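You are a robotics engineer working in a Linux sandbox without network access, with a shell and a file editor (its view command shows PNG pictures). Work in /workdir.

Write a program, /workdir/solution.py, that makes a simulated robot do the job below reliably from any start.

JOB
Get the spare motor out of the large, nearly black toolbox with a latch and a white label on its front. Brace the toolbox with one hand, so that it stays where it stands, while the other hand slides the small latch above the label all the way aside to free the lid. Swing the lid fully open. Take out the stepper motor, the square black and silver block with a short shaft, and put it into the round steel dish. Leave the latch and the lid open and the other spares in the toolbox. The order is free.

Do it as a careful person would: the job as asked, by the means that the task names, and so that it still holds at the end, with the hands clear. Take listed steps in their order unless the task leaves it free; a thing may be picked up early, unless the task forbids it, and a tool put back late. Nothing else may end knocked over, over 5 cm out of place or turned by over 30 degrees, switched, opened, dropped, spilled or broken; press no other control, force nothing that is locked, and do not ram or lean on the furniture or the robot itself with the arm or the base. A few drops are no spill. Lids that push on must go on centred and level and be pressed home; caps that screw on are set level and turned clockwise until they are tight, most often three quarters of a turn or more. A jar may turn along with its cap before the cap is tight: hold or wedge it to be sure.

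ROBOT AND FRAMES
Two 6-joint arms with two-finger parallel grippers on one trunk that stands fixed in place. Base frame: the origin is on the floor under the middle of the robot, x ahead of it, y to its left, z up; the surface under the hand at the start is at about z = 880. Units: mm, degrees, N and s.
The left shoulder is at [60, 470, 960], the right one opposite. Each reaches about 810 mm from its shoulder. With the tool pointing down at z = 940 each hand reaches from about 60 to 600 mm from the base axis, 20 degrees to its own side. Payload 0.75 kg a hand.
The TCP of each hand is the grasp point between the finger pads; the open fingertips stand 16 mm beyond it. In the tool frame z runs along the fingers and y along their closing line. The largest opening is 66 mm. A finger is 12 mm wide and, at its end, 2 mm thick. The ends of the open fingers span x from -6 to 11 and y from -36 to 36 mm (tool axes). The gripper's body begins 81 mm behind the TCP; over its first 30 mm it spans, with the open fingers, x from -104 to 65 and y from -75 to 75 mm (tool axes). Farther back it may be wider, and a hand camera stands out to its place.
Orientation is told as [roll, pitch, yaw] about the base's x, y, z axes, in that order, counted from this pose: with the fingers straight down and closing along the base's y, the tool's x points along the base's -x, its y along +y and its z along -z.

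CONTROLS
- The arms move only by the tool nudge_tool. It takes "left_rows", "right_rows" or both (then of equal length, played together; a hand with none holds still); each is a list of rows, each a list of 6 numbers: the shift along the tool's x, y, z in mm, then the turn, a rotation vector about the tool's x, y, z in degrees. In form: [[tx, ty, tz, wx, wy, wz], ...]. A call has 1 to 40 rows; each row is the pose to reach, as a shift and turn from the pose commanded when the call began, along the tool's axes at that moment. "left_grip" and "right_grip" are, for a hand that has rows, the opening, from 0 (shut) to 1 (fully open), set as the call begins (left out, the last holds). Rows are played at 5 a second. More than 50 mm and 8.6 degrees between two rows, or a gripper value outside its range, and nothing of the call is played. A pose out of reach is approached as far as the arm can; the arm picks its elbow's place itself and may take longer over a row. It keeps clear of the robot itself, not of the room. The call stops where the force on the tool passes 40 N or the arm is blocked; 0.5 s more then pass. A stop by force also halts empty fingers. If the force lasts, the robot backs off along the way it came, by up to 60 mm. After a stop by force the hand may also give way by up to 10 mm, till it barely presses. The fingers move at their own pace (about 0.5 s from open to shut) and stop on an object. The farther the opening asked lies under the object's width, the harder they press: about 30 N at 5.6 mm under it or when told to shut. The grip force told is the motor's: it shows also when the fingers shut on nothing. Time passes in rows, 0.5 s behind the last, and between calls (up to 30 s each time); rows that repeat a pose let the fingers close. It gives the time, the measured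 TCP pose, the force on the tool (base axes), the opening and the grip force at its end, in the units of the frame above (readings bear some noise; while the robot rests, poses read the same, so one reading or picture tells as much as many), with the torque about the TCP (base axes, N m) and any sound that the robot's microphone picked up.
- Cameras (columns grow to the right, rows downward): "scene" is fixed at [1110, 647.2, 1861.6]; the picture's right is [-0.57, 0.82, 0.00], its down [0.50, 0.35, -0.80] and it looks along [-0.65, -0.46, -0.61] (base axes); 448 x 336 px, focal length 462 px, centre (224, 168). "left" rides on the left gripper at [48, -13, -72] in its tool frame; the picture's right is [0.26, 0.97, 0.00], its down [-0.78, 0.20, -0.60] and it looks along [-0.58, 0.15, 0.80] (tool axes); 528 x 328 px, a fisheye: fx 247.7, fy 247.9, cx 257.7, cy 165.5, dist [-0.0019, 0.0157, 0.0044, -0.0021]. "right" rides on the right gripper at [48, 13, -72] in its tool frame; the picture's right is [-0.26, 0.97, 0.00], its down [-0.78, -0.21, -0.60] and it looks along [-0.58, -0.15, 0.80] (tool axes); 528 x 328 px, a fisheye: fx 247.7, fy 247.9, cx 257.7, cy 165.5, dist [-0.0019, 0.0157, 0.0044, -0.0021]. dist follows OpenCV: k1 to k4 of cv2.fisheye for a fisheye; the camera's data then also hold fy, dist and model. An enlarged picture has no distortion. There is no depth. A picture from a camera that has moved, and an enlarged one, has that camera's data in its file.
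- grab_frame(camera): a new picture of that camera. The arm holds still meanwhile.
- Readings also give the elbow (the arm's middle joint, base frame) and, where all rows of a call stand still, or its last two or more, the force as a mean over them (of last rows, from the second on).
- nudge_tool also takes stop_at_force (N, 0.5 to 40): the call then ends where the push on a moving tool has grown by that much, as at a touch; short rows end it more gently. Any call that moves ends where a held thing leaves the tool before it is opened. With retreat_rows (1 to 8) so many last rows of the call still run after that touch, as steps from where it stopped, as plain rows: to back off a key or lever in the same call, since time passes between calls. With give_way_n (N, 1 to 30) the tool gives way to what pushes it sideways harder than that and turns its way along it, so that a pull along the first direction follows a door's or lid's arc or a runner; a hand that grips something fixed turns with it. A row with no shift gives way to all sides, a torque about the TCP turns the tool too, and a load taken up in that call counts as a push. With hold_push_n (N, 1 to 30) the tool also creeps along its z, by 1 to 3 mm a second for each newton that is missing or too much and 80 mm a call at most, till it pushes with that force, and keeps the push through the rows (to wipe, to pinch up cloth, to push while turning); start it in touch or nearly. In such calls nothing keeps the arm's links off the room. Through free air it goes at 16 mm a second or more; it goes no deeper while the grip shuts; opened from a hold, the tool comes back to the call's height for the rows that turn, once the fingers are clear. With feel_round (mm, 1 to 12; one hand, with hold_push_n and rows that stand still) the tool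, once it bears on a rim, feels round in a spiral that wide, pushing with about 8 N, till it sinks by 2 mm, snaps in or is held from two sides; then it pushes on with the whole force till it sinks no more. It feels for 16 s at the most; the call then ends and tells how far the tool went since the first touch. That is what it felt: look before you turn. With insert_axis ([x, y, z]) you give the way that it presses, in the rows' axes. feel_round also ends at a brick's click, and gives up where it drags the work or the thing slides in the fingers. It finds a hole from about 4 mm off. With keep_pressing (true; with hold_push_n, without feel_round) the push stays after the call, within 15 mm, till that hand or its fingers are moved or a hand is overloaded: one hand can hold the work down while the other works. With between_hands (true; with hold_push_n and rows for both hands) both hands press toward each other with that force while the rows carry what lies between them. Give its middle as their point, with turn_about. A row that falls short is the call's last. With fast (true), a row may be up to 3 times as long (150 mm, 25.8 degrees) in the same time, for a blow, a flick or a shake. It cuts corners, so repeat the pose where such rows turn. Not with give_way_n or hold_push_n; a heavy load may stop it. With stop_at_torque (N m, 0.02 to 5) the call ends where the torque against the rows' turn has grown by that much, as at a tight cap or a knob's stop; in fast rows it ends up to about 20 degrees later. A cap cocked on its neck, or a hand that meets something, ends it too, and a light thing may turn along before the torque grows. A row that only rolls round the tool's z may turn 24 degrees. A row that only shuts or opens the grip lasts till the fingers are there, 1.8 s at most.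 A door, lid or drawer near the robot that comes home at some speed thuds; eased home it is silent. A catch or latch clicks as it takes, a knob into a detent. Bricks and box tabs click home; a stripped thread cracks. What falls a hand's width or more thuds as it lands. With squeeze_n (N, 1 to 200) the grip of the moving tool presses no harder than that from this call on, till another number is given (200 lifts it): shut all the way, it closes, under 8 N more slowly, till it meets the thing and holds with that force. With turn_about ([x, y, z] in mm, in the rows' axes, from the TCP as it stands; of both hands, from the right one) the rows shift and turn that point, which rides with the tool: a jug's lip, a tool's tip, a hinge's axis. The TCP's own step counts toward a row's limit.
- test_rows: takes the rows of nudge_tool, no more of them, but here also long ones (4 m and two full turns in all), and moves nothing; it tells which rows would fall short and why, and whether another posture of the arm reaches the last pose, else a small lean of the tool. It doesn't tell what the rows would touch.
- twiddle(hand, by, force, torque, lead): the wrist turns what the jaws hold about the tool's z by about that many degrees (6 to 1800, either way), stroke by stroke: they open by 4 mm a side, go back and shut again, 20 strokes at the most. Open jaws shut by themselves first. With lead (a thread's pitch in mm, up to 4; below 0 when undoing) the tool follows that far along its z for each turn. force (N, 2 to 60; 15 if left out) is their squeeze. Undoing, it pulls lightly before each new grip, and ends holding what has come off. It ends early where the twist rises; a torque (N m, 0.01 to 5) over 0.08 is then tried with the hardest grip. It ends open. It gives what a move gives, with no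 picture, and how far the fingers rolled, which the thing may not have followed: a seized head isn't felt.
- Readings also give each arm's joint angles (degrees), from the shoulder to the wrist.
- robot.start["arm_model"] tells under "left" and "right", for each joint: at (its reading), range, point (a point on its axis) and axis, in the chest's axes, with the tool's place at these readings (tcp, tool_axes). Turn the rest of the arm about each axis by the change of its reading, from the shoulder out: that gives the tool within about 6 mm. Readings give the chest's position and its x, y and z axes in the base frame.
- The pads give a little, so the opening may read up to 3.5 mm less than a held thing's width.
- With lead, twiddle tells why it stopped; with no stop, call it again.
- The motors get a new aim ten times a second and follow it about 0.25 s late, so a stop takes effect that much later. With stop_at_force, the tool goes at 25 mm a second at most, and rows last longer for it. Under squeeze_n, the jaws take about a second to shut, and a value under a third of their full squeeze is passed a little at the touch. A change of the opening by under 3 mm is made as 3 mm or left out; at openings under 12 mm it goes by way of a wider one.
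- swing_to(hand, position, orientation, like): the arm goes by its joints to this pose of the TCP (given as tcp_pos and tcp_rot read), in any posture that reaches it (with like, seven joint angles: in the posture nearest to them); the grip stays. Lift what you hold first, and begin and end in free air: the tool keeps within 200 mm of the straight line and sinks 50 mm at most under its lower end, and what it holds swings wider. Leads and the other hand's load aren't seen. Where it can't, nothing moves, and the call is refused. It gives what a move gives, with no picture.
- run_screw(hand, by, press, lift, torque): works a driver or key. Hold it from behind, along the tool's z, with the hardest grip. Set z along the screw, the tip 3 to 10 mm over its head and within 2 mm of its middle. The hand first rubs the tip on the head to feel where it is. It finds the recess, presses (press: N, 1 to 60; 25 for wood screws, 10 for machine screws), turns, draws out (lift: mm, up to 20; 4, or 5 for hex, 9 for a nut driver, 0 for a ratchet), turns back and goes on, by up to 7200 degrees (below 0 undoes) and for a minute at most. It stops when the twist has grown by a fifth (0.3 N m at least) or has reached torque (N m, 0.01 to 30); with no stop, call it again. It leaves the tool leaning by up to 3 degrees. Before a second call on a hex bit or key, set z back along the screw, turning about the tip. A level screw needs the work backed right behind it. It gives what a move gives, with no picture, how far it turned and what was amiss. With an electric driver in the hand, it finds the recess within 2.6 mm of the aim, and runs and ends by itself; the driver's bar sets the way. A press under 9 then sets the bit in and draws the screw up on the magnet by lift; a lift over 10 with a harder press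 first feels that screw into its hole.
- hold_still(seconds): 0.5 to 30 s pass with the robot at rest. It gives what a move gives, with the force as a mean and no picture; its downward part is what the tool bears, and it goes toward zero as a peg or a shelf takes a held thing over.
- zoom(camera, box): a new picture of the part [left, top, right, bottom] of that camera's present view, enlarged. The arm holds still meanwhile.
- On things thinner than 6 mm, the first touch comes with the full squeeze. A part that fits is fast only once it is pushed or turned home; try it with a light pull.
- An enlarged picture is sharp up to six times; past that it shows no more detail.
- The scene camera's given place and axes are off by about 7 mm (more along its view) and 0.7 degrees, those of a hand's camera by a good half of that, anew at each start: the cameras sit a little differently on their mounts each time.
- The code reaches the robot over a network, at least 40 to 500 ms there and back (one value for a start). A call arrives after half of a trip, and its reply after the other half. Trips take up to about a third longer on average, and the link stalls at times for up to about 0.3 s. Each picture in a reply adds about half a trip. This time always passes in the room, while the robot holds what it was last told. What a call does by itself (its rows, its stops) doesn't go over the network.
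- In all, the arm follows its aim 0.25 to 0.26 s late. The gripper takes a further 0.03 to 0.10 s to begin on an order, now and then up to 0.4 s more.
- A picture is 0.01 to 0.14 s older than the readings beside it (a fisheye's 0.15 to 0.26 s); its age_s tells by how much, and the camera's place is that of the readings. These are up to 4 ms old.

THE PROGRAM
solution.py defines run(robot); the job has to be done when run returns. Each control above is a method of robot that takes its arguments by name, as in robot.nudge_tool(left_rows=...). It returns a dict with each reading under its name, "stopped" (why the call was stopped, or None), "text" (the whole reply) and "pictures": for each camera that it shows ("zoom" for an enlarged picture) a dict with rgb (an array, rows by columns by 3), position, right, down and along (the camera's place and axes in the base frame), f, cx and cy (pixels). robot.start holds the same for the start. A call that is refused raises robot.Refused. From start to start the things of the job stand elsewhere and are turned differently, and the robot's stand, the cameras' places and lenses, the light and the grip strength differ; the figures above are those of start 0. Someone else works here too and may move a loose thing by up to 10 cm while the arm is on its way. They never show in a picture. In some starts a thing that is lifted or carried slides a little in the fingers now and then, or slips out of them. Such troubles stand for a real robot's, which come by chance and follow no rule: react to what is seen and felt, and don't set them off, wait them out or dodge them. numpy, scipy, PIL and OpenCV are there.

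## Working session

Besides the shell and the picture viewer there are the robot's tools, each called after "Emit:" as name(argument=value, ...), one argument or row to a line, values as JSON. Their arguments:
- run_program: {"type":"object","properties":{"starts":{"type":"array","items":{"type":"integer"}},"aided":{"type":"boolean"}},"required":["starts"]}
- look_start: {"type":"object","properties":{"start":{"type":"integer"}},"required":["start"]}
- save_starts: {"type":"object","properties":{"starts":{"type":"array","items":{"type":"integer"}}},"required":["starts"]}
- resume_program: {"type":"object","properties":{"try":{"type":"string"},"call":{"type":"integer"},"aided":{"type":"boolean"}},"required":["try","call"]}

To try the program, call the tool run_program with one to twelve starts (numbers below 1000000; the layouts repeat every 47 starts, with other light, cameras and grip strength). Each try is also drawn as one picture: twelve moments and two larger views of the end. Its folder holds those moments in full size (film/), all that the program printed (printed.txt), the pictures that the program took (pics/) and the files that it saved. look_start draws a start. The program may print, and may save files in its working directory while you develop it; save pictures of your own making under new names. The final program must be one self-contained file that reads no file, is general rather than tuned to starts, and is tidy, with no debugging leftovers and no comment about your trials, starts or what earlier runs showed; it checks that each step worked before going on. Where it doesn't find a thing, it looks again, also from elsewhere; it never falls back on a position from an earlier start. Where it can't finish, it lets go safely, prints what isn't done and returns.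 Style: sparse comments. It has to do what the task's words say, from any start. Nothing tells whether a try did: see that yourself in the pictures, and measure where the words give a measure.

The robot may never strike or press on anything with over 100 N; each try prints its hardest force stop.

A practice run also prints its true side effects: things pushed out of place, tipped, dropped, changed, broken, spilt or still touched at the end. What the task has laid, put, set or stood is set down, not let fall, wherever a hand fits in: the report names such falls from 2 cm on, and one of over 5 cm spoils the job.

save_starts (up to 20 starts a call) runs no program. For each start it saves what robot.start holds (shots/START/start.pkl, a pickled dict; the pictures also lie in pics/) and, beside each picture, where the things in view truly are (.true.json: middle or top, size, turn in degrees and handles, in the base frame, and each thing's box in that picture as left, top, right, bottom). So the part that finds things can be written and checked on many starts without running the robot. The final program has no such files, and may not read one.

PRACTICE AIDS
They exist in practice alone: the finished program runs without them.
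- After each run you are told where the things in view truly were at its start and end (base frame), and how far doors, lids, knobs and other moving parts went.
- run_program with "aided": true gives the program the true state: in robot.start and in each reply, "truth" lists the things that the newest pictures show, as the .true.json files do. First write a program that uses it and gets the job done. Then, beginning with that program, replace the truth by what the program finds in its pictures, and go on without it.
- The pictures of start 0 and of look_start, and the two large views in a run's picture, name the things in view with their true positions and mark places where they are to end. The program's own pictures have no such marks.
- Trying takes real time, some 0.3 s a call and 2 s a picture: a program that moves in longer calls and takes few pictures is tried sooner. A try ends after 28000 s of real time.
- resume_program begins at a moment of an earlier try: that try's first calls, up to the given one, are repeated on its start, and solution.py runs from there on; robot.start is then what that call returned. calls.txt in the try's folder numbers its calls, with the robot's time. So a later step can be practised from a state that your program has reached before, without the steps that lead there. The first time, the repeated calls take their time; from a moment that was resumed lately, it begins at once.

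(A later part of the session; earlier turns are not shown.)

```bash
cd /workdir; cat src/a_geom.py src/b_arm.py
```

```text
"""Open the toolbox and put its stepper motor into the steel dish. Units: mm, degrees, N."""
import contextlib
import functools
import itertools
import math

import cv2
import numpy as np
from scipy.optimize import least_squares
from scipy.spatial.transform import Rotation

TABLE = 880.0
X, Y, Z = np.eye(3)


class Failed(Exception):
    pass


class Stopped(Failed):
    pass


class Lost(Failed):
    pass


# ---------------------------------------------------------------- geometry

def unit(v):
    v = np.asarray(v, float)
    return v / np.linalg.norm(v, axis=-1, keepdims=True)


def turn(rotvec):
    return cv2.Rodrigues(np.radians(np.asarray(rotvec, float)))[0]


def rotvec(R):
    return Rotation.from_matrix(R).as_rotvec(degrees=True)


def pose(R=np.eye(3), p=(0, 0, 0)):
    T = np.eye(4)
    T[:3, :3], T[:3, 3] = R, p
    return T


def flat_pose(x, y, yaw, z=TABLE):
    return pose(turn(yaw * Z), (x, y, z))


def yaw_of(T):
    return math.degrees(math.atan2(T[1, 0], T[0, 0]))


def wrap(angle, period=360):
    return (angle + period / 2) % period - period / 2


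def inv(T):
    return pose(T[:3, :3].T, -T[:3, :3].T @ T[:3, 3])


def apply(T, points):
    return np.asarray(points, float) @ T[:3, :3].T + T[:3, 3]


def shifted(T, shift):
    return pose(T[:3, :3], T[:3, 3] + shift)


def blend(A, B, t):
    R = turn(t * rotvec(B[:3, :3] @ A[:3, :3].T)) @ A[:3, :3]
    return pose(R, (1 - t) * A[:3, 3] + t * B[:3, 3])


def gap(A, B):
    return np.linalg.norm(A[:3, 3] - B[:3, 3]), np.linalg.norm(rotvec(A[:3, :3].T @ B[:3, :3]))


def heading(azimuth):
    return np.array([math.cos(math.radians(azimuth)), math.sin(math.radians(azimuth)), 0.0])


def aimed(azimuth, dip, roll=0.0):
    """Tool axes for fingers that point along an azimuth, dipped below level; at roll 0 they close level."""
    return turn(azimuth * Z) @ turn((90 + dip) * Y) @ turn(roll * Z)


def placed(R, tool_point, at):
    return pose(R, np.asarray(at, float) - R @ tool_point)


def grid(*axes):
    return np.array(list(itertools.product(*axes)), float)


def corners(low, high):
    return grid(*zip(low, high))


def block(T, low, high):
    """An obstacle: a cuboid in the frame T."""
    low, high = np.asarray(low, float), np.asarray(high, float)
    return inv(T @ pose(p=(low + high) / 2)), (high - low) / 2


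def grown(blocks, by):
    return [(frame, half + by) for frame, half in blocks]


def distances(points, blocks):
    least = np.full(len(points), np.inf)
    for frame, half in blocks:
        d = np.abs(apply(frame, points)) - half
        least = np.minimum(least, np.linalg.norm(np.maximum(d, 0), axis=1) + np.minimum(d.max(1), 0))
    return least


def blocked(eye, points, blocks, beyond=np.inf):
    """Whether the rays from the eye through these points meet a block; beyond=1 ends them at the points."""
    hit = np.zeros(len(points), bool)
    for frame, half in blocks:
        start = apply(frame, eye)
        way = apply(frame, points) - start + 1e-9
        ends = np.stack([(-half - start) / way, (half - start) / way])
        hit |= np.maximum(ends.min(0).max(1), 0) < np.minimum(ends.max(0).min(1), beyond)
    return hit

# ---------------------------------------------------------------- arms

UPPER_ARM, UPPER_BEND, FOREARM, HAND = math.hypot(60, 300), math.atan2(60, 300), 300.0, 200.0
JOINT_LOW = np.array([-175, -104, 2, -175, -105, -175.0])
JOINT_HIGH = np.array([175, 70, 178, 175, 126, 175.0])
FRICTION = np.array([0.16, 1.05, 0.46, 0.18, 0.27, 0.18])
STIFFNESS = np.array([2.8, 3.8, 6.5, 0.9, 1.8, 0.15])  # N m a degree
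READ_FRICTION = np.array([0.55, 0.7, 3.8])  # N m
WOBBLE = np.array([0.15, 0.3, 0.2, 0.3, 0.3, 0.4])
TOOL_DOWN = np.diag([-1.0, 1.0, -1.0])
OPEN = 66.0


def rot_z(a):
    c, s = math.cos(a), math.sin(a)
    return np.array([[c, -s, 0], [s, c, 0], [0, 0, 1]])


def rot_y(a):
    c, s = math.cos(a), math.sin(a)
    return np.array([[c, 0, s], [0, 1, 0], [-s, 0, c]])


def awkward(q):
    """Cost of a posture: near a joint's limit, a stretched elbow or a straight wrist."""
    if q is None:
        return math.inf
    room = np.minimum(q - JOINT_LOW, JOINT_HIGH - q).min()
    if room < 6 or q[2] < 26 or q[4] < 11:
        return math.inf
    return sum(max(0.0, over) ** 2 for over in ((20 - room) / 10, (58 - q[2]) / 14, (35 - q[4]) / 12, (abs(q[3]) - 110) / 40))


class Linkage:
    """Kinematics of one arm; side is 1 for the right arm and -1 for its mirror image."""

    def __init__(self, side):
        self.side = side
        self.shoulder = np.array([60.0, -470.0 * side, 960.0])

    def links(self, q):
        q = np.radians(q)
        waist = rot_z(self.side * q[0])
        elbow = self.shoulder + UPPER_ARM * (waist @ rot_y(q[1] + UPPER_BEND))[:, 2]
        fore = waist @ rot_y(q[1] + q[2])
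        wrist = elbow + FOREARM * fore[:, 2]
        R = fore @ rot_z(self.side * q[3]) @ rot_y(q[4]) @ rot_z(self.side * q[5])
        return elbow, wrist, pose(R, wrist + HAND * R[:, 2])

    def fk(self, q):
        return self.links(q)[2]

    def ik(self, T, near=None):
        """Joint angles for a tool pose, elbow up, or None where it is too far."""
        w = T[:3, 3] - HAND * T[:3, 2] - self.shoulder
        c = (w @ w - UPPER_ARM ** 2 - FOREARM ** 2) / (2 * UPPER_ARM * FOREARM)
        if abs(c) > 1:
            return None
        waist, bend = math.atan2(w[1], w[0]), math.acos(c)
        lean = math.atan2(math.hypot(w[0], w[1]), w[2]) - math.atan2(FOREARM * math.sin(bend), UPPER_ARM + FOREARM * c)
        M = (rot_z(waist) @ rot_y(lean + bend)).T @ T[:3, :3]
        pitch = math.acos(max(-1, min(1, M[2, 2])))
        both = [np.degrees([self.side * waist, lean - UPPER_BEND, bend + UPPER_BEND,
                            self.side * math.atan2(k * M[1, 2], k * M[0, 2]), k * pitch,
                            self.side * math.atan2(k * M[2, 1], -k * M[2, 0])]) for k in (1, -1)]
        return both[0] if near is None else min(both, key=lambda q: np.abs(wrap(q - near)[3:5]).sum())

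    def bearing(self, point):
        return math.degrees(math.atan2(point[1] - self.shoulder[1], point[0] - self.shoulder[0]))

    def sag(self, q):
        """How far each joint hangs from its command, friction aside."""
        elbow, wrist, T = self.links(q)
        out = heading(self.side * q[0])
        e, w, t = (out @ (p - self.shoulder) / 1000 for p in (elbow, wrist, T[:3, 3]))
        return np.array([0, 3.6 * e + 1.2 * (t - w) + 0.82, 0.3, 0, 0.7 * (t - w), 0])

    def levers(self, q, point):
        """Metres that this point of the tool moves for a radian of each joint."""
        at = apply(self.fk(q), point)
        return np.array([apply(self.fk(q + d), point) - at for d in 0.01 * np.eye(6)]) / math.radians(0.01) / 1000

    def give(self, q, point):
        """Degrees that each joint gives way for a newton at this point of the tool."""
        return self.levers(q, point) / STIFFNESS[:, None]

    def drag(self, q, direction):
        """The push that friction adds to the force reading while the tool moves this way."""
        levers = self.levers(q, np.zeros(3))[:3]
        return np.linalg.solve(levers, READ_FRICTION * np.sign(np.linalg.solve(levers.T, direction)))


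class Arm(Linkage):
    """One arm, steered in true coordinates, with its sag and joint friction allowed for."""

    def __init__(self, robot, name):
        super().__init__(1 if name == "right" else -1)
        self.robot, self.name, self.partner = robot, name, None
        self.bias, self.friction, self.lead = np.zeros(6), FRICTION.copy(), np.zeros(6)
        self.error_shift, self.error_turn = np.zeros(3), np.eye(3)
        self.read(robot.start)
        self.aim = self.reading
        self.opening = OPEN

    def read(self, reply):
        R = Rotation.from_euler("xyz", reply[self.name + "_tcp_rot"], degrees=True).as_matrix() @ TOOL_DOWN
        self.reading = pose(R, reply[self.name + "_tcp_pos"])
        joints = np.delete(np.array(reply[self.name + "_joint angles"], float), 2)
        q = self.ik(self.reading, joints)
        self.q = joints if q is None or np.abs(q - joints).max() > 3 else q
        self.width = reply[self.name + "_width"]
        self.force = np.array(reply[self.name + "_ft_force"], float)

    @property
    def tool(self):
        return self.as_true(self.reading)

    def locate(self, tool):
        """Take the tool's true pose from a picture."""
        self.error_shift = tool[:3, 3] - self.reading[:3, 3]
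        self.error_turn = tool[:3, :3] @ self.reading[:3, :3].T

    def as_true(self, T):
        return pose(self.error_turn @ T[:3, :3], T[:3, 3] + self.error_shift)

    def as_read(self, T):
        return pose(self.error_turn.T @ T[:3, :3], T[:3, 3] - self.error_shift)

    def posture(self, T):
        return self.ik(self.as_read(T))

    def effort(self, poses):
        return max(awkward(self.posture(T)) for T in poses)

    def eased(self, T, pivot):
        """The pose, leant back toward the shoulder about a point as far as the arm needs."""
        axis = np.cross(heading(self.bearing(pivot)), Z)
        leant = {angle: placed(turn(angle * axis), pivot, pivot) @ T for angle in range(0, 41, 4)}
        return leant[min(leant, key=lambda angle: self.effort([leant[angle]]) + (angle / 9) ** 2)]

    def felt(self, point, direction):
        """How hard this point of the tool pushes along a direction, from how far the joints are held back."""
        held = wrap(self.ik(self.aim, self.q) - self.q) + self.sag(self.q) - self.bias - self.lead * self.friction
        give = self.give(self.q, point) @ direction / WOBBLE
        return give @ (held / WOBBLE) / (give @ give)

    def play(self, aims, **options):
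        """Send commanded poses as rows."""
        for first in range(0, len(aims), 40):
            part = aims[first:first + 40]
            steps = [inv(self.aim) @ T for T in part]
            rows = [[float(v) for v in (*S[:3, 3], *rotvec(S[:3, :3]))] for S in steps]
            reply = self.robot.nudge_tool(**{self.name + "_rows": rows, self.name + "_grip": self.opening / OPEN}, **options)
            self.read(reply)
            self.partner.read(reply)
            self.aim = part[-1]
            if DEBUG: log(self, reply)
            if reply["stopped"]:
                self.aim = self.reading
                raise Stopped(reply["stopped"])

    def send(self, path):
        """Command these joint positions, one a row where a row can take it."""
        aims, last = [], self.aim
        for q in path:
            T = self.fk(np.clip(q, np.maximum(JOINT_LOW, [-180, -180, 17, -180, -180, -180]) + 1, JOINT_HIGH - 1))
            far, angle = gap(last, T)
            n = int(max(far / 48, angle / 8.2)) + 1
            aims += [blend(last, T, (k + 1) / n) for k in range(n)]
            last = T
        self.play(aims)

    def hold(self, q, load=0):
        self.lead = np.zeros(6)
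        self.send([q - self.sag(q) + self.bias + load] * 2)

    def drive(self, path, load=None):
        """Follow joint positions, leading each joint by its friction.
        In touch with something, a load is given; in free air, the miss at the end corrects the model."""
        led, first = [], self.q
        for before, q in zip([first, *path], path):
            self.lead = np.clip(self.lead + (q - before) / 0.06, -1, 1)
            led.append(q - self.sag(q) + self.lead * self.friction + self.bias + (0 if load is None else load))
        self.send(led)
        if load is None:
            miss = np.clip(path[-1] - self.q, -1, 1)
            telling = (np.abs(self.lead) == 1) & ((miss * self.lead > 0) | ((self.q - first) * self.lead > 0.1))
            self.bias = np.clip(self.bias + 0.5 * miss * telling, -2, 2)
            self.friction = np.clip(self.friction + 0.2 * miss * telling * self.lead, 0.5 * FRICTION, 1.5 * FRICTION)

    def line(self, targets, pace):
        """Joint positions along straight lines through true poses; pace is mm a row."""
        path, last, q = [], self.reading, self.q
        for target in targets:
            target = self.as_read(target)
            far, angle = gap(last, target)
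            n = int(max(far / pace, angle / min(6.0, pace / 2))) + 1
            for k in range(n):
                q = self.ik(blend(last, target, (k + 1) / n), q)
                if q is None or (q < JOINT_LOW).any() or (q > JOINT_HIGH).any():
                    raise Failed(f"the {self.name} hand cannot reach")
                path.append(q)
            last = target
        return path

    def move(self, *targets, pace=15.0, load=None):
        self.drive(self.line(targets, pace), load)

    def settle(self, target, within=1.5, pace=15.0):
        """Move through free air, and correct until the reading is on the target."""
        for _ in range(4):
            self.move(target, pace=pace)
            if DEBUG: print('   settle', (self.tool - target)[:3, 3].round(1))
            if gap(self.tool, target)[0] < within:
                break

    def touch_down(self, target, spare):
        """Sink in short steps, from above the target to at most so far below it, until something bears the tool."""
        self.move(shifted(target, 24 * Z))
        self.move(shifted(target, 12 * Z), pace=6)
        heights = [self.tool[2, 3]]
        for rise in np.arange(8, -spare - 8, -4):
            self.move(shifted(target, rise * Z), pace=5, load=0)
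            heights.append(self.tool[2, 3])
            if DEBUG: print('   touch', rise, (self.tool - target)[:3, 3].round(1))
            if len(heights) > 2 and heights[-3] - heights[-1] < 3 and heights[-1] - target[2, 3] - rise > 5:
                return True
        return False

    def grip(self, opening, rows=3, **options):
        self.opening = opening
        self.play([self.aim] * rows, **options)
```

```bash
cd /workdir; cat src/g_job.py
```

```text
# ---------------------------------------------------------------- the bench

BOX_LOOKOUTS = ((250, 270, 45), (200, 340, 30), (250, 230, 62), (330, 330, 50))  # camera x, y to its own side, azimuth
DISH_LOOKOUTS = ((220, 340, 0), (200, 230, 30), (330, 330, 50))


def tight(room, least, ample):
    return math.inf if room < least else 4 * max(0.0, (ample - room) / (ample - least)) ** 2


def least_costly(options, extra):
    """Of (cost, plan) pairs, the one whose cost and further cost, dearer to reckon, sum least."""
    best = (math.inf, None)
    for cost, plan in sorted(options, key=lambda option: option[0]):
        if cost >= best[0]:
            break
        best = min(best, (cost + extra(plan), plan), key=lambda option: option[0])
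    return best


class Bench:
    """Both hands, and what is known of the things before them."""

    def __init__(self, robot):
        self.robot = robot
        self.hands = self.right, self.left = Hand(robot, "right"), Hand(robot, "left")
        self.right.partner, self.left.partner = self.left, self.right
        self.box = self.dish = None
        self.lid, self.setbacks, self.views = 0.0, 0, []
        self.chance = np.random.default_rng(0)
        self.retreat = None

    def box_blocks(self, hollow=False):
        if self.box is None:
            return []
        return [*(block(self.box, *part) for part in (*(WALLS if hollow else [BODY]), FITTINGS)), block(self.box @ lid_pose(self.lid), *LID)]

    def dish_blocks(self):
        if self.dish is None:
            return []
        r = DISH_RADIUS
        return [block(self.dish @ pose(turn(a * Z)), (-r, -r / 2, 0), (r, r / 2, DISH_HEIGHT)) for a in (0, 45, 90, 135)]

    def around(self):
        return [PRINTER, *self.dish_blocks()]

    def obstacles(self, hand):
        return self.box_blocks() + self.around() + hand.partner.blocks()

    def shaken(self, options):
        """After setbacks the costs are shaken, so that another way gets its turn."""
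        return [(cost + 0.7 * max(0, self.setbacks - 1) * self.chance.random(), plan) for cost, plan in options]

    def cheapest(self, options, extra, what):
        cost, plan = least_costly(self.shaken(options), extra)
        if DEBUG: print('plan', what, round(cost, 1))
        if plan is None:
            raise Failed(f"found no way {what}")
        return plan

    def go(self, hand, target, pace=40.0):
        goal = hand.posture(target)
        if goal is None:
            raise Failed(f"the {hand.name} hand cannot reach")
        hand.travel(goal, self.obstacles(hand), pace)

    def withdraw(self):
        """Take a hand that is close to things out again, by the way noted for it."""
        if self.retreat:
            hand, poses = self.retreat
            self.retreat = None
            hand.move(*poses, pace=8, load=0)

    def park(self, hand):
        if not len(hand.cargo):
            hand.opening = OPEN
        if np.abs(hand.q - PARKED).max() > 5:
            hand.travel(PARKED, self.obstacles(hand))

    def look(self, hand, points, margin):
        view = hand.look(points, margin)
        hand.partner.hide_from(view)
        return view

    def scene_view(self):
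        reply = self.robot.grab_frame(camera="scene")
        view = View(reply["pictures"]["scene"], camera_pose(reply["pictures"]["scene"]))
        for hand in self.hands:
            hand.hide_from(view)
        if DEBUG: keep(None, view, reply)
        return view

    def anchor(self, hand, view, known, seen):
        """Take the hand's true pose from where it sees a thing whose pose is known."""
        tool = known @ inv(seen) @ hand.tool
        far, angle = gap(tool, hand.reading)
        if DEBUG: print('  anchor', hand.name, (tool - hand.tool)[:3, 3].round(1), rotvec(tool[:3, :3] @ hand.tool[:3, :3].T).round(1), round(far), round(angle))
        if far > 60 or angle > 14:
            raise Lost("a thing is no longer where it was")
        hand.locate(tool)
        view.camera = hand.tool @ hand.camera

    def calibrate(self, hand):
        for change in (0, 22, -22):
            if not hand.calibrated:
                if change:
                    hand.travel(PARKED + (change, 0, 0, 0, 0, 0), self.obstacles(hand))
                hand.calibrate()

    # ---- finding the toolbox and the dish

    def look_out(self, x, y, azimuth):
        for hand in self.hands:
            hand.locate(hand.reading)
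            self.go(hand, placed(aimed(azimuth * hand.side, 62), hand.camera[:3, 3], (x, 30 - y * hand.side, 1300)))
        views = [(hand.look_around(), hand) for hand in self.hands]
        self.views += [view for view, _ in views]
        return views

    def sight_box(self, view, hand, lids):
        """The toolbox as one camera has it: the view, and for each lid angle the fit's quality, pose and evidence."""
        if self.box is None or lids == [0]:
            places, yaws = BENCH, range(0, 180, 8)
        else:
            places, yaws = near(self.box, 150), yaw_of(self.box) + np.arange(-40, 41, 8)
        fits = [find_box(view, lid, places, yaws) for lid in lids]
        quality, box = max(fits, key=lambda fit: fit[0])
        if quality > 0.45 and hand:
            view = self.look(hand, apply(box, box_corners(max(lids))), 0.15)
            fits = [max(fit_box(view, box, lid), find_box(view, lid, near(box, 48), yaw_of(box) + np.arange(-8, 9, 8)),
                        key=lambda fit: fit[0]) for lid in lids]
        if DEBUG: print('  sight', hand and hand.name, [round(float(v[0]), 2) for v in fits], [round(box_evidence(view, v[1], l)) for v, l in zip(fits, lids) if v[0]], box is not None and (box[:3, 3].round().tolist(), round(yaw_of(box))))
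        return view, {lid: (quality, box, box_evidence(view, box, lid) if quality else 0) for lid, (quality, box) in zip(lids, fits)}

    def settle_box(self, sightings, lids):
        lid = max(lids, key=lambda lid: sum(max(fits[lid][2], 0) for _, fits in sightings) + 25 * (lid in (0, LID_OPEN)))
        quality, best, _ = max((fits[lid] for _, fits in sightings), key=lambda fit: fit[0])
        if quality < 0.62:
            return False
        boxes, weights, label = [], [], 0.0
        for view, fits in sightings:
            quality, box, _ = fits[lid]
            if quality > 0.58 and gap(box, best)[0] < 80 and abs(wrap(yaw_of(box) - yaw_of(best), 180)) < 15:
                box = box if box[:3, 0] @ best[:3, 0] > 0 else box @ REVERSED
                label += label_evidence(view, box) - label_evidence(view, box @ REVERSED)
                boxes.append(levelled(view, box))
                weights.append(quality - 0.5)
        box = boxes[0]
        for k in range(1, len(boxes)):
            box = blend(box, boxes[k], weights[k] / sum(weights[:k + 1]))
        if DEBUG: print('  label', round(label, 1), len(boxes), 'lid', lid)
        if lids == [0] and abs(label) < 0.3:
            return False
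        self.box, self.lid = box @ REVERSED if lids == [0] and label < 0 else box, lid
        return True

    def sight_dish(self, view, hand):
        quality, dish = find_dish(view, BENCH[distances(BENCH, self.box_blocks()) > 45])
        if quality > 0.3 and hand:
            view = self.look(hand, apply(dish, circle(DISH_RADIUS, DISH_HEIGHT, 8)[:, 0]), 0.5)
            view.hide(apply(self.box, corners(BODY[0], LID[1])))
            quality, dish = find_dish(view, near(dish, 40, 6))
        if DEBUG: print('  dish', hand and hand.name, round(quality, 2), dish is not None and dish[:3, 3].round())
        return quality, dish

    def settle_dish(self, sightings, least):
        quality, dish = max(sightings, key=lambda fit: fit[0])
        if quality > least:
            self.dish = flat_pose(*np.mean([d[:2, 3] for q, d in sightings if q > least - 0.1 and gap(d, dish)[0] < 70], 0), 0)
        return quality > least

    def survey(self, lids):
        """Find the toolbox, with its lid at one of these angles, and the dish."""
        self.views = []
        for lookout in BOX_LOOKOUTS:
            views = self.look_out(*lookout)
            sightings = [self.sight_box(view, hand, lids) for view, hand in views]
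            if self.settle_box(sightings, lids) or self.settle_box(sightings + [self.sight_box(self.scene_view(), None, lids)], lids):
                break
        else:
            raise Failed("did not find the toolbox")
        dishes = [self.sight_dish(view, hand) for view, hand in views]
        for lookout in DISH_LOOKOUTS:
            if self.settle_dish(dishes, 0.68):
                return
            dishes += [self.sight_dish(view, hand) for view, hand in self.look_out(*lookout)]
        if not self.settle_dish(dishes + [self.sight_dish(self.scene_view(), None)], 0.5):
            raise Failed("did not find the dish")

    def viewpoint(self, hands, points, eyes):
        """A hand and its pose from which these points show; eyes are (cost, place of the camera)."""
        options = []
        for hand, (cost, eye) in itertools.product(hands, eyes):
            for aside, dip, roll in itertools.product((-40, 0, 40), (30, 45, 60, 75, 90), range(-135, 136, 45)):
                T = placed(aimed(hand.bearing(eye) + aside, dip, roll), hand.camera[:3, 3], eye)
                effort = hand.effort([T])
                if effort < math.inf:
                    options.append((cost + effort + tight(hand.sees(T, points), 2, 30) + (roll / 150) ** 2 + (aside / 80) ** 2, (hand, T)))
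        things = self.box_blocks() + self.around()
        return self.cheapest(options, lambda plan: tight(plan[0].room([plan[1]], things), 35, 70), "to get a view")


# ---------------------------------------------------------------- latch and lid

LATCH_TIP = np.array([-1.3, OPEN / 2, TIP_Z])
LATCH_LINE = np.array([0, -68.0, 79.0])
BRACE_FORCE = 21.0
BRACE_STANCES = {(58, 0): 0.6, (66, 0): 0.0, (74, 0): 0.0,  # dip and roll: cost
                 **{(dip, roll): cost for dip, cost in ((12, 3.0), (20, 1.8), (28, 0.8), (36, 0.4), (45, 0.2)) for roll in (-90, 90)}}
OVERLOAD = 33.0


def lowest_tip(R):
    """The opening and the point of the tool to press with: both tips together, or the back of the lower one.
    The fingers' narrow sides are slippery."""
    if abs(R[2, 1]) < 0.1:
        return 0.0, TIP
    return OPEN, TIP - np.sign(R[2, 1]) * (OPEN / 2 + 1) * Y


class Brace:
    """A hand that presses on the lid and meets a push from the side."""

    def __init__(self, hand, tip):
        self.hand, self.tip, self.rest = hand, tip, hand.q
        self.press, self.counter = 0.0, np.zeros(3)

    def apply(self):
        while True:
            try:
                self.hand.hold(self.rest, self.hand.give(self.rest, self.tip) @ (self.counter - self.press * Z))
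                if np.linalg.norm(self.hand.force) < OVERLOAD or self.press < 10:
                    return
            except Stopped:
                if self.press < 10:
                    raise
            self.press -= 3

    def bear_down(self):
        self.press = 8.0
        self.apply()
        self.rest = self.hand.q
        for _ in range(3):
            if np.linalg.norm(self.hand.force) < OVERLOAD - 6:
                self.press += (BRACE_FORCE - 8) / 3
                self.apply()
        if DEBUG: print('   bear', round(self.press), self.hand.force, self.drift().round(1), true_box())
        self.rest = self.hand.q

    def drift(self):
        return apply(self.hand.fk(self.hand.q), self.tip) - apply(self.hand.fk(self.rest), self.tip)

    def holds(self):
        drift = self.drift()
        return drift[2] > -4 and np.linalg.norm(drift) < 14

    def meet(self, push, direction):
        counter = -direction * np.clip(0.55 * push + 0.7 * max(0.0, self.drift() @ direction - 0.7), 0, 12) * (push > 0)
        if np.linalg.norm(counter - self.counter) > 1.0:
            self.counter = counter
            self.apply()


class Opener(Bench):
    def __init__(self, robot):
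        super().__init__(robot)
        self.unlatched = self.lid_touched = False

    def at(self, R, tool_point, box_point):
        return self.box @ placed(R, tool_point, box_point)

    def facing(self, R, box_point, distance, aside=0.0):
        """A pose that has this point of the toolbox in the camera's free field."""
        return self.at(R, np.array([48 - 0.24 * distance, aside, distance - 72]), box_point)

    def fix_on_label(self, hand, margin=0.35):
        view = hand.look(apply(self.box, np.r_[LABEL, corners((-14, -74, 73), (40, -63, 96))]), margin)
        seen = find_label(view, self.box)
        if seen is None:
            raise Lost("the label is not where it was")
        self.anchor(hand, view, self.box, seen)
        return view

    def fix_on_outline(self, hand):
        view = self.look(hand, apply(self.box, box_corners(self.lid)), 0.25)
        quality, seen = find_box(view, self.lid, near(self.box, 60, 10), yaw_of(self.box) + np.arange(-12, 13, 4))
        if DEBUG: print('  outline', round(quality, 2))
        if quality < 0.5:
            raise Lost("the toolbox is not where it was")
        self.anchor(hand, view, self.box, seen)
        return view

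    # ---- latch

    def on_latch(self, R, x, out=0.0):
        return self.at(R, LATCH_TIP, LATCH_LINE + (x, -out, 0))

    def latch_poses(self, R):
        return [self.facing(R, (5, -63, 48), 215), self.facing(R, (12, -66, 60), 150), self.on_latch(R, -28), self.on_latch(R, 18)]

    def brace_poses(self, stance, spot):
        R = aimed(*stance)
        on_lid = [self.at(R, lowest_tip(R)[1], spot + off) for off in (30 * Z - 30 * R[:, 2], 0, -12 * Z)]
        lookout = aimed(stance[0], np.clip(stance[1], 28, 42), stance[2] or -90)
        return [self.facing(lookout, (spot[0] / 3, 0, 70), 280, -140 * np.sign(lookout[2, 1])), *on_lid]

    def brace_options(self, hand):
        options = []
        for x, y in itertools.product((-99, -87, -72, -50, -25, 0, 25, 50, 72, 87, 99), (-42, -22, 0, 25, 46)):
            spot = np.array([x, y, LID[1][2]])
            straight = hand.bearing(apply(self.box, spot)) - yaw_of(self.box)
            overhang = max(0.0, 290 - apply(self.box, spot)[0])
            for aside, (dip, roll) in itertools.product((-32, -16, 0, 16, 32), BRACE_STANCES):
                stance = (straight + aside, dip, roll)
                cost = (x / 74) ** 6 + ((y + 60) / 30) ** 2 + (aside / 45) ** 2 + BRACE_STANCES[dip, roll] + (overhang / 15) ** 2
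                options.append((cost + hand.effort(self.brace_poses(stance, spot)), (stance, spot)))
        return [option for option in options if option[0] < math.inf]

    def plan_brace(self, hand, R, options):
        helper = hand.partner
        busy = self.around() + [b for T in self.latch_poses(R) for b in hand.blocks(hand.posture(T))]

        def crowding(plan):
            poses, opening = self.brace_poses(*plan), lowest_tip(aimed(*plan[0]))[0]
            cost = 0.0
            for T, things, behind, least, ample in ((poses[2], busy, None, 18, 45), (poses[2], self.box_blocks(), 60, 5, 18)):
                cost += tight(helper.room([T], things, opening, behind), least, ample) if cost < math.inf else 0
            return cost + (tight(helper.room(poses[:2], busy, OPEN), 18, 35) if cost < math.inf else 0)

        return least_costly(options, crowding)

    def plan_latch(self):
        braces = {hand: self.shaken(self.brace_options(hand)) for hand in self.hands}
        floor = {hand: min((cost for cost, _ in braces[hand]), default=math.inf) for hand in self.hands}
        options, chosen, along = [], {}, self.box[:3, 0]
        for hand, azimuth, dip in itertools.product(self.hands, range(22, 87, 7), (12, 18, 25, 31, 37, 44)):
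            R = aimed(azimuth, dip)
            cost = hand.effort(self.latch_poses(R)) + ((azimuth - 78) / 20) ** 2 + ((dip - 37) / 14) ** 2
            if cost < math.inf:
                reading = np.linalg.norm(hand.drag(hand.posture(self.on_latch(R, 15)), along) + 10 * along)
                options.append((cost + (max(0.0, reading - 27) / 4) ** 2 + floor[hand.partner], (hand, azimuth, dip)))

        def further(plan):
            hand, R = plan[0], aimed(*plan[1:])
            cost = tight(hand.room(self.latch_poses(R), self.around(), OPEN), 6, 35)
            if cost == math.inf or len(chosen) >= 8 and any(chosen.values()):
                return math.inf
            more, chosen[plan] = self.plan_brace(hand, R, braces[hand.partner])
            return cost + more - floor[hand.partner]

        plan = self.cheapest(options, further, "to the latch with the toolbox braced")
        return plan[0], aimed(*plan[1:]), *chosen[plan]

    def push_latch(self, hand, R, brace, offset):
        """Push in short steps, harder as needed, until the latch is at its end; the bracing hand pushes back."""
        along, start = self.box[:3, 0], offset - LATCH_HALF
        hand.move(self.on_latch(R, start - 19, 14))
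        hand.settle(self.on_latch(R, start - 17, 1.5), 2.0, 6)
        for back in (13, 9, 5):
            hand.move(self.on_latch(R, start - back, 0.5), pace=5)
        idle = hand.felt(LATCH_TIP, along)
        softness = 1000 * np.radians(hand.give(hand.q, LATCH_TIP) @ along) @ hand.levers(hand.q, LATCH_TIP) @ along
        step = np.clip(1.8 * softness, 1.1, 2.2)
        place, push, sliding, stuck = apply(inv(self.box) @ hand.tool, LATCH_TIP), 0.0, [], 0
        if DEBUG: print('  latch start', place.round(1), round(idle, 1), round(softness, 2))
        for _ in range(70):
            hand.move(self.on_latch(R, place[0] + step), pace=20, load=hand.give(hand.q, LATCH_TIP) @ along * (push + 0.3))
            before, place = place, apply(inv(self.box) @ hand.tool, LATCH_TIP)
            push = max(0.1, hand.felt(LATCH_TIP, along) - idle)
            if not brace.holds():
                break
            brace.meet(push, along)
            if DEBUG: print('   latch %.1f %.1f %.1f F%.1f r%.0f' % (*place, push, np.linalg.norm(hand.force)), 'brace %.1f %.1f %.1f' % tuple(brace.drift() @ self.box[:3, :3]), 'c%.1f p%.0f r%.0f' % (-brace.counter @ along, brace.press, np.linalg.norm(brace.hand.force)), true_box())
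            stuck = stuck + 1 if place[0] - before[0] < 0.4 * step else 0
            if not stuck and place[0] > start + 5:
                sliding.append(push)
            beyond = place[0] - brace.drift() @ along - (LATCH_TRAVEL - LATCH_HALF)
            home = beyond > -2.5 and stuck and push > np.median(sliding or [0]) + (2.5 if stuck == 1 else 1.2)
            if home or beyond > 6 or push > 24 or np.linalg.norm(hand.force) > OVERLOAD + 4:
                break
        for left in (0.6, 0.25):
            hand.move(self.on_latch(R, place[0] - 1), pace=20, load=hand.give(hand.q, LATCH_TIP) @ along * push * left)
            brace.meet(push * left * (left > 0.5), along)
        hand.move(self.on_latch(R, place[0] - 9, 1), self.on_latch(R, place[0] - 14, 25), pace=6)

    def slide_latch(self):
        hand, R, stance, spot = self.plan_latch()
        helper = hand.partner
        if DEBUG: stage('latch'); print('latch', hand.name, describe(R), 'brace', np.round(stance), spot)
        far, close = self.latch_poses(R)[:2]
        lookout, above, on_lid, _ = self.brace_poses(stance, spot)
        self.go(helper, lookout)
        self.go(hand, far)
        self.fix_on_label(hand, 0.6)
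        self.fix_on_outline(helper)
        hand.move(close)
        self.fix_on_label(hand)
        helper.opening, tip = lowest_tip(aimed(*stance))
        self.go(helper, above, 25)
        try:
            if not helper.touch_down(on_lid, 20):
                raise Lost("the bracing hand did not meet the lid")
            brace = Brace(helper, tip)
            brace.bear_down()
            for pushes_left in (3, 2, 1, 0):
                offset = latch_offset(self.fix_on_label(hand), self.box)
                if DEBUG: print('  offset', offset, true_box()); stage('latched')
                if offset > LATCH_TRAVEL - 1.3 or not pushes_left:
                    break
                with contextlib.suppress(Stopped):
                    self.push_latch(hand, R, brace, offset)
                if not brace.holds():
                    raise Lost("the bracing hand slipped")
                brace.meet(0.0, X)
                hand.move(close)
        finally:
            helper.hold(helper.q)
            helper.move(shifted(helper.tool, 12 * (Z - helper.tool[:3, 2])), above, pace=10)
            hand.move(far)
        self.park(helper)
        if offset < LATCH_TRAVEL - 2.5:
            raise Failed("the latch is not all the way aside")
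        self.unlatched = True

    # ---- lid

    def under_lid(self, R, angle, lid_point):
        """A pose with the lower fingertip, by its corner nearest to the toolbox, at a point of the lid."""
        tip = np.array([TIP_X + 5 * np.clip(R[1, 0] / 0.15, -1, 1), -np.sign(R[2, 1]) * OPEN / 2, TIP_Z])
        return self.at(R, tip, apply(lid_pose(angle), lid_point))

    def lid_poses(self, R, x):
        aside, label = -np.sign(R[2, 1]) * OPEN / 2, LABEL.mean(0)
        return [self.facing(R, label, 235, 1.6 * aside), self.facing(R, label, 180, 1.2 * aside), self.under_lid(R, 0, (x, -64, 82)),
                *(self.under_lid(R, angle, (x, -45, z)) for angle, z in ((22, 78), (60, 88), (LID_OPEN + 2, 88)))]

    def plan_lid(self):
        options = []
        for hand, azimuth, dip, roll, x in itertools.product(self.hands, range(34, 147, 8), (8, 14, 20, 26), (-90, 90), (-48, -60, -72)):
            R = aimed(azimuth, dip, roll)
            cost = hand.effort(self.lid_poses(R, x)) + ((azimuth - 90) / 30) ** 2 + ((dip - 18) / 10) ** 2 + ((x + 56) / 20) ** 2
            options.append((cost, (hand, R, x)))
        return self.cheapest(options, lambda plan: tight(plan[0].room(self.lid_poses(*plan[1:])[:3], self.around(), OPEN), 8, 30),
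                             "to the lid's lip")

    def open_lid(self):
        """Raise the lid by its lip, then reach under it and push it over to its stop."""
        hand, R, x = self.plan_lid()
        if DEBUG: stage('lid'); print('lid', hand.name, describe(R), x)
        far, close = self.lid_poses(R, x)[:2]
        self.park(hand.partner)
        self.go(hand, far)
        self.fix_on_label(hand, 0.6)
        hand.move(close)
        self.fix_on_label(hand)

        def at(angle, y, z):
            return self.under_lid(R, angle, (x, y, z))

        start, self.lid_touched = max(self.lid - 6, 0), True
        try:
            hand.move(at(start, -92, 82))
            if start < 20:
                hand.settle(at(start, -73, 82), pace=8)
                hand.settle(at(start, -64, 82), pace=4)
                hand.move(*[at(angle, -64, 90) for angle in np.arange(start, 25, 2)], pace=4, load=0)
                hand.move(at(24, -66, 76), pace=6)
                start = 22
            hand.move(at(start, -45, 78), pace=6)
            hand.move(*[at(angle, -45, 88) for angle in np.arange(start + 2, 90, 3)], pace=7)
            hand.move(*[at(angle, -45, 88) for angle in (90, 92, 94, LID_OPEN, LID_OPEN + 1.5)], pace=3, load=0)
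            if DEBUG: print('   lid end', apply(inv(self.box @ lid_pose(96)) @ hand.tool @ inv(at(96, -45, 88)) @ self.box @ lid_pose(96), (x, -45, 88)).round(1))
            self.lid = LID_OPEN
        finally:
            hand.move(shifted(hand.tool, -20 * self.box[:3, 1]), shifted(hand.tool, -70 * self.box[:3, 1]), pace=10)
```

```bash
cd /workdir; cat src/c_view.py src/d_hand.py
```

```text
# ---------------------------------------------------------------- pictures

def camera_pose(picture):
    axes = np.column_stack([picture["right"], picture["down"], picture["along"]])
    return pose(Rotation.from_matrix(axes).as_matrix(), picture["position"])


def pixel(picture, points):
    """Where points in the camera's own frame fall in its whole picture, fisheye or not."""
    p = np.asarray(points, float)
    off = np.hypot(p[..., 0], p[..., 1]) + 1e-9
    scale = np.arctan2(off, p[..., 2]) / off if picture.get("model") == "fisheye" else 1 / np.maximum(p[..., 2], 1)
    return p[..., :2] * (picture["f"] * scale)[..., None] + (picture["cx"], picture["cy"])


def ramp(value, low, high):
    return np.clip((value - low) / (high - low), 0, 1)


class View:
    """A picture without distortion, and the pose of the camera that took it."""

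    def __init__(self, picture, camera):
        self.rgb = np.asarray(picture["rgb"]).astype(np.float32)
        self.f, self.centre = picture["f"], np.array([picture["cx"], picture["cy"]]) - 0.5
        self.camera = camera
        self.size = np.array(self.rgb.shape[1::-1])
        self.light = cv2.GaussianBlur(self.rgb.mean(2), (0, 0), 0.8)
        self.tone = np.log(self.light + 12)
        soft = cv2.GaussianBlur(self.rgb, (0, 0), 1.2) + 8
        self.warmth = np.log(soft[..., 0] / soft[..., 2])
        self.hidden = np.zeros(self.light.shape, np.uint8)

    def project(self, points):
        p = (np.asarray(points, float) - self.camera[:3, 3]) @ self.camera[:3, :3]
        return self.centre + self.f * p[..., :2] / np.maximum(p[..., 2:], 1)

    def rays(self, uv):
        d = (np.asarray(uv, float) - self.centre) / self.f
        return np.concatenate([d, np.ones_like(d[..., :1])], -1) @ self.camera[:3, :3].T

    def on_level(self, uv, height):
        d = self.rays(uv)
        return self.camera[:3, 3] + d * (height - self.camera[2, 3]) / d[..., 2:]

    def scale(self, point):
        """Pixels to a millimetre at this point."""
        return self.f / max((point - self.camera[:3, 3]) @ self.camera[:3, 2], 1)

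    def sample(self, image, uv):
        flat = np.asarray(uv, np.float32).reshape(-1, 2)
        padded = np.resize(flat, (-(-len(flat) // 1024), 1024, 2))
        values = cv2.remap(image, padded, None, cv2.INTER_LINEAR, borderMode=cv2.BORDER_REPLICATE)
        return values.ravel()[:len(flat)].reshape(np.shape(uv)[:-1])

    def at(self, image, points, unseen):
        """What an image of this view holds at points in the room."""
        uv = self.project(points)
        return np.where(self.shows(uv), self.sample(image, uv), unseen)

    def against_wood(self):
        """Tone and warmth, counted from those of the bare table: the warm, bright part of the picture."""
        seen = self.hidden == 0
        tone, warmth = self.tone[seen], self.warmth[seen]
        bright = tone > np.percentile(tone, 97) - 0.6
        bare = bright & (warmth >= np.percentile(warmth[bright], 85) - 0.12)
        return self.tone - np.median(tone[bare]), self.warmth - np.median(warmth[bare])

    def woody(self):
        tone, warmth = self.against_wood
        return ramp(warmth, -0.2, -0.08) * ramp(tone, -0.8, -0.5)

    def glow(self):
        """Brightness, with what is greyer than wood toned down."""
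        return self.light * np.exp(np.clip(self.against_wood[1], -0.4, 0))

    def silver(self):
        """Brightness, with what is greyer than wood toned up."""
        return self.light * np.exp(-2.5 * np.clip(self.against_wood[1], -0.25, 0.05))

    def shows(self, uv):
        return ((uv > 1) & (uv < self.size - 2)).all(-1) & (self.sample(self.hidden, uv) == 0)

    def hide(self, points, margin=0):
        """Leave out what lies behind the convex hull of these points."""
        hull = cv2.convexHull(np.clip(self.project(points), -9000, 9000).round().astype(np.int32))
        cv2.fillConvexPoly(self.hidden, hull, 255)
        if margin:
            cv2.polylines(self.hidden, [hull], True, 255, 2 * int(margin))

    def normals(self, edges):
        """Picture points of model edges, and unit normals toward their brighter side."""
        uv = self.project(edges[:, 0])
        along = unit(self.project(edges[:, 0] + edges[:, 1]) - uv + 1e-9)
        normal = np.stack([-along[:, 1], along[:, 0]], -1)
        side = ((self.project(edges[:, 0] + edges[:, 2]) - uv) * normal).sum(-1)
        return uv, normal * np.where(side < 0, -1, 1)[:, None]

    def match(self, edges, reach, contrast, cue):
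        """Look across each edge for a step up in the image named by cue; "relief" takes a step either way.
        Gives points, normals and which were found."""
        uv, normal = self.normals(edges)
        offsets = np.arange(-reach - 2, reach + 2.1, 0.5)
        lines = uv[:, None] + offsets[:, None] * normal[:, None]
        profile = self.sample(self.light if cue == "relief" else getattr(self, cue), lines)
        step = profile[:, 6:] - profile[:, :-6]
        step = np.abs(step) if cue == "relief" else step
        offsets, rows = offsets[3:-3], np.arange(len(uv))
        relative = step / ((profile[:, 6:] + profile[:, :-6]) / 2 + 12)
        weight = self.shows(lines[:, 3:-3]) * (1 - 0.4 * (offsets / (reach + 1)) ** 2)
        k = 1 + np.argmax((np.sqrt(np.maximum(step, 0) * np.maximum(relative, 0)) * weight)[:, 1:-1], 1)
        a, b, c = step[rows, k - 1], step[rows, k], step[rows, k + 1]
        at = offsets[k] + 0.25 * np.clip((a - c) / np.minimum(a - 2 * b + c, -1e-6), -2, 2)
        found = (relative[rows, k] > contrast) & self.shows(uv) & (weight[rows, k] > 0)
        return uv + at[:, None] * normal, normal, found


def edge(a, b, brighter, count):
    """Samples of a straight edge: rows of point, direction and the way to its brighter side."""
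    a, b = np.asarray(a, float), np.asarray(b, float)
    t = (np.arange(count) + 1.0)[:, None] / (count + 1)
    return np.stack([a + t * (b - a), np.tile(unit(b - a), (count, 1)), np.tile(unit(brighter), (count, 1))], 1)


def outline(points, counts):
    """Edges of a flat polygon that is brighter than what is around it."""
    middle = np.mean(points, 0)
    return np.concatenate([edge(a, b, middle - (a + b) / 2, n) for a, b, n in zip(points, np.roll(points, -1, 0), counts)])


def circle(radius, height, count):
    out = np.array([heading(a) for a in np.linspace(0, 360, count, endpoint=False)])
    return np.stack([radius * out + height * Z, np.cross(Z, out), out], 1)


def cuboid_edges(low, high, spacing):
    """The twelve edges of a dark cuboid."""
    middle = np.add(low, high) / 2
    return np.concatenate([edge(a, b, np.sign((a + b) / 2 - middle), max(1, round(np.abs(b - a).max() / spacing)))
                           for a, b in itertools.combinations(corners(low, high), 2) if np.count_nonzero(a - b) == 1])


def moved(T, edges):
    out = edges @ T[:3, :3].T
    out[:, 0] += T[:3, 3]
    return out


def on_steps(view, edges, contrast, within, cue):
    """For each edge, whether it shows and whether it lies on a step in the picture."""
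    target, _, found = view.match(edges, round(2 * within), contrast, cue)
    uv = view.project(edges[:, 0])
    return view.shows(uv), found & (np.linalg.norm(target - uv, axis=1) < within)


def fit_edges(view, model, x, spread, reaches, contrast, within=1.5, cue="light"):
    """Fit the parameters of model(x) -> edges to the picture; spread is how far each may be from zero.
    Gives the parameters, and which edges show and which fit."""
    x, prior = np.array(x, float), np.diag(1 / np.square(spread))
    for reach in reaches:
        target, normal, found = view.match(model(x), max(2, round(reach)), contrast, cue)
        if found.sum() < 6:
            break

        def misses(x):
            return ((view.project(model(x)[:, 0]) - target) * normal).sum(1)[found]

        for leeway in (0.9, 0.6, 0.4, 0.3):
            r = misses(x)
            J = np.stack([(misses(x + d) - r) / 0.01 for d in 0.01 * np.eye(len(x))], 1)
            w = 1 / (1 + (r / max(0.6, leeway * reach)) ** 2) ** 2 / max(1, reach / 3) ** 2
            x -= np.linalg.solve(J.T @ (w[:, None] * J) + prior, J.T @ (w * r) + prior @ x)
    return x, *on_steps(view, model(x), contrast, within, cue)


def share(shown, good):
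    return good.sum() / (shown.sum() + 0.3 * (~shown).sum() + 1)


def nudged(T, x):
    """A pose shifted by x[:3] and turned by x[3:] about its own origin."""
    return pose(turn(x[3:6]) @ T[:3, :3], T[:3, 3] + x[:3])


# ---------------------------------------------------------------- hands

TIP_X, TIP_Z = 3.75, 16.0
TIP = np.array([TIP_X, 0, TIP_Z])
HAND_PARTS = (((-22, -75, -103), (22, 75, -72)), ((-32, -75, -101), (32, 75, -88)), ((-110, -25, -140), (-35, 25, -96)),
              ((38, -23, -92), (65, 23, -72)), ((-35, -35, -215), (35, 35, -103)))
LINK_RADIUS = 40.0
PARKED = np.array([0, -19, 91, 0, 109, 0.0])


def finger_section(back, side, opening=OPEN):
    """Corners of a finger's cross-section, so far behind its tip."""
    low, high = -1.3 - 0.339 * back, 8.8 + 0.205 * back + 0.4 * min(max(back - 50, 0), 20)
    inner, outer = opening / 2 + 0.09 * back, opening / 2 + min(1.6 + 0.424 * back, 27)
    return np.array([[x, side * y, TIP_Z - back] for x, y in ((low, inner), (high, inner), (high, outer), (low, outer))])


def finger_outline():
    parts = []
    for side in (-1, 1):
        tip, base = finger_section(0, side), finger_section(24, side)
        parts += [edge(tip[0], base[0], -X, 14), edge(tip[0], tip[1], Z, 10), edge(tip[2], base[2], X, 14)]
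    return np.concatenate(parts)


def finger_hulls(opening):
    return [np.r_[finger_section(a, side, opening), finger_section(b, side, opening)]
            for side in (-1, 1) for a, b in ((0, 50), (50, 70), (70, 80))]


@functools.lru_cache(None)
def hand_points(opening):
    points = [finger_section(back, side, opening) for side in (-1, 1) for back in range(0, 89, 4)]
    for low, high in HAND_PARTS:
        lattice = grid(*(np.linspace(a, b, int((b - a) / 18) + 2) for a, b in zip(low, high)))
        points.append(lattice[((lattice == low) | (lattice == high)).any(1)])
    return np.concatenate(points)


class Hand(Arm):
    """An arm with its gripper's shape and its camera."""

    def __init__(self, robot, name):
        super().__init__(robot, name)
        self.lens = robot.start["pictures"][name]
        self.camera = self.mount = inv(self.reading) @ camera_pose(self.lens)
        self.calibrated, self.cargo = False, np.zeros((0, 3))
        free = np.zeros(self.lens["rgb"].shape[:2], np.uint8)
        free[1:-1, 20:-20] = 255
        for hull in finger_hulls(OPEN):
            between = np.concatenate([a + t * (hull - a) for a in hull for t in (0, 0.5)])
            cv2.fillConvexPoly(free, cv2.convexHull(pixel(self.lens, apply(inv(self.camera), between)).astype(np.int32)), 0)
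        self.field = cv2.distanceTransform(free, cv2.DIST_L2, 3)

    def blocks(self, q=None):
        """The arm as obstacles."""
        elbow, wrist, T = self.links(self.q if q is None else q)
        T, r = self.as_true(T), LINK_RADIUS
        reach = self.opening / 2
        parts = [block(T, low, high) for low, high in HAND_PARTS]
        parts += [block(T, (-14, -reach - 16, -20), (16, reach + 16, 16)), block(T, (-28, -reach - 27, -72), (31, reach + 27, -20))]
        for a, b in ((self.shoulder, elbow), (elbow, wrist)):
            along = unit(b - a)
            across = unit(np.cross(along, Z + 1e-3 * X))
            parts.append(block(pose(np.column_stack([along, across, np.cross(along, across)]), a), (-r, -r, -r), (310 + r, r, r)))
        return parts

    def clearance(self, q, obstacles, opening=None, behind=None):
        """Least distance from the obstacles and the table of the arm and its cargo, or of what lies behind the tips."""
        elbow, wrist, T = self.links(q)
        points = np.r_[hand_points(round(self.opening if opening is None else opening)), self.cargo]
        points = apply(self.as_true(T), points if behind is None else points[points[:, 2] < TIP_Z - behind])
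        spine = elbow + np.linspace(0, 1, 9)[:, None] * (wrist - elbow)
        points, radius = np.r_[points, spine], np.r_[np.zeros(len(points)), np.full(len(spine), LINK_RADIUS)]
        return (np.minimum(distances(points, obstacles), points[:, 2] - TABLE) - radius).min()

    def room(self, poses, obstacles, opening=None, behind=None):
        return min(self.clearance(self.posture(T), obstacles, opening, behind) for T in poses)

    def swing(self, a, b, pace):
        """Joint positions from a to b, eased at both ends."""
        far = sum(gap(self.fk(a + t * (b - a)), self.fk(a + (t + 0.25) * (b - a)))[0] for t in (0, 0.25, 0.5, 0.75))
        n = int(1.5 * max(far, 6 * np.abs(b - a).max()) / pace) + 2
        return [a + (b - a) * t * t * (3 - 2 * t) for t in np.arange(1, n + 1) / n]

    def travel(self, goal, obstacles, pace=40.0):
        """Go to a posture through free air, by way of raised ones if need be."""
        def raised(q, by):
            return q + by * np.array([0, -1, 0.25, 0, 0, 0])

        start = self.q
        ends = [self.clearance(q, obstacles) for q in (start, goal)]
        routes = [[raised(start, a)] * (a > 0) + [raised(goal, b)] * (b > 0)
                  for a, b in sorted(itertools.product((0, 12, 25, 45), repeat=2), key=sum)]
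        routes += [[raised(start, a), PARKED, raised(goal, a)] for a in (12, 25)]
        for margin in (45, 30, 18):
            for route in routes:
                stops = [start, *route, goal]
                path = [q for a, b in zip(stops, stops[1:]) for q in self.swing(a, b, pace)]
                tips = np.array([self.fk(q)[:3, 3] for q in path])
                needed = np.minimum(margin, np.minimum(*(end - 2 + 0.2 * np.linalg.norm(tips - self.fk(q)[:3, 3], axis=1)
                                                         for end, q in zip(ends, (start, goal)))))
                if all(self.clearance(q, obstacles) >= need for q, need in zip(path, needed)):
                    return self.drive(path)
        raise Failed(f"the {self.name} hand finds no free way")

    def hide_from(self, view):
        for frame, half in self.blocks():
            points = apply(inv(frame), corners(-half, half))
            if (apply(inv(view.camera), points)[:, 2] > 20).all():
                view.hide(points)

    def sees(self, tool, points):
        """How far inside the camera's free field, in pixels, the points lie with the tool at this pose."""
        uv = pixel(self.lens, apply(inv(tool @ self.camera), points))
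        u, v = np.clip(uv, 0, np.array(self.field.shape[::-1]) - 1).astype(int).T
        return self.field[v, u].min()

    def look(self, points, margin=0.15, hide=True):
        """An enlarged picture of these points."""
        uv = pixel(self.lens, apply(inv(self.tool @ self.camera), points))
        size = np.array(self.lens["rgb"].shape[1::-1])
        middle, half = (uv.max(0) + uv.min(0)) / 2, np.maximum(np.ptp(uv, axis=0) * (0.5 + margin), 44)
        low = np.clip(middle - half, 0, size - 88)
        high = np.clip(middle + half, low + 88, size)
        reply = self.robot.zoom(camera=self.name, box=[float(v) for v in (*low, *high)])
        picture = reply["pictures"]["zoom"]
        self.reading = camera_pose(picture) @ inv(self.mount)
        self.q = self.ik(self.reading, self.q)
        view = View(picture, self.tool @ self.camera)
        for hull in (finger_hulls(self.width) + [self.cargo] * bool(len(self.cargo))) * hide:
            view.hide(apply(self.tool, hull), 3 + view.f / 150)
        if DEBUG: keep(self, view, reply)
        return view

    def look_around(self):
        return self.look(apply(self.tool @ self.camera, [[-200, -70, 100], [200, 70, 100]]), 0)

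    def calibrate(self):
        """Find where the camera sits on its mount from the open fingertips, seen against the table."""
        outline = finger_outline()
        view = self.look(apply(self.tool, outline[:, 0]), 0.2, hide=False)
        view.camera = self.camera
        uv, normal = view.normals(outline)
        guesses = grid(range(-10, 11), range(-10, 11), range(-10, 11, 2)) @ self.camera[:3, :3].T
        uv = view.project(outline[::2, 0] - guesses[:, None])
        step = view.sample(view.tone, uv + 4 * normal[::2]) - view.sample(view.tone, uv - 4 * normal[::2])
        start = np.r_[guesses[np.clip(step, -0.3, 0.6).sum(1).argmax()], 0, 0, 0]
        x, _, good = fit_edges(view, lambda x: moved(self.camera @ inv(nudged(self.camera, x)), outline),
                               start, [5, 5, 5, 0.1, 0.1, 0.1], (8, 4, 2), 0.3)
        if DEBUG: print('calib', self.name, x[:3].round(1), good.reshape(2, -1).mean(1))
        if good.reshape(2, -1).mean(1).min() > 0.85:
            self.camera, self.calibrated = nudged(self.camera, x), True
```

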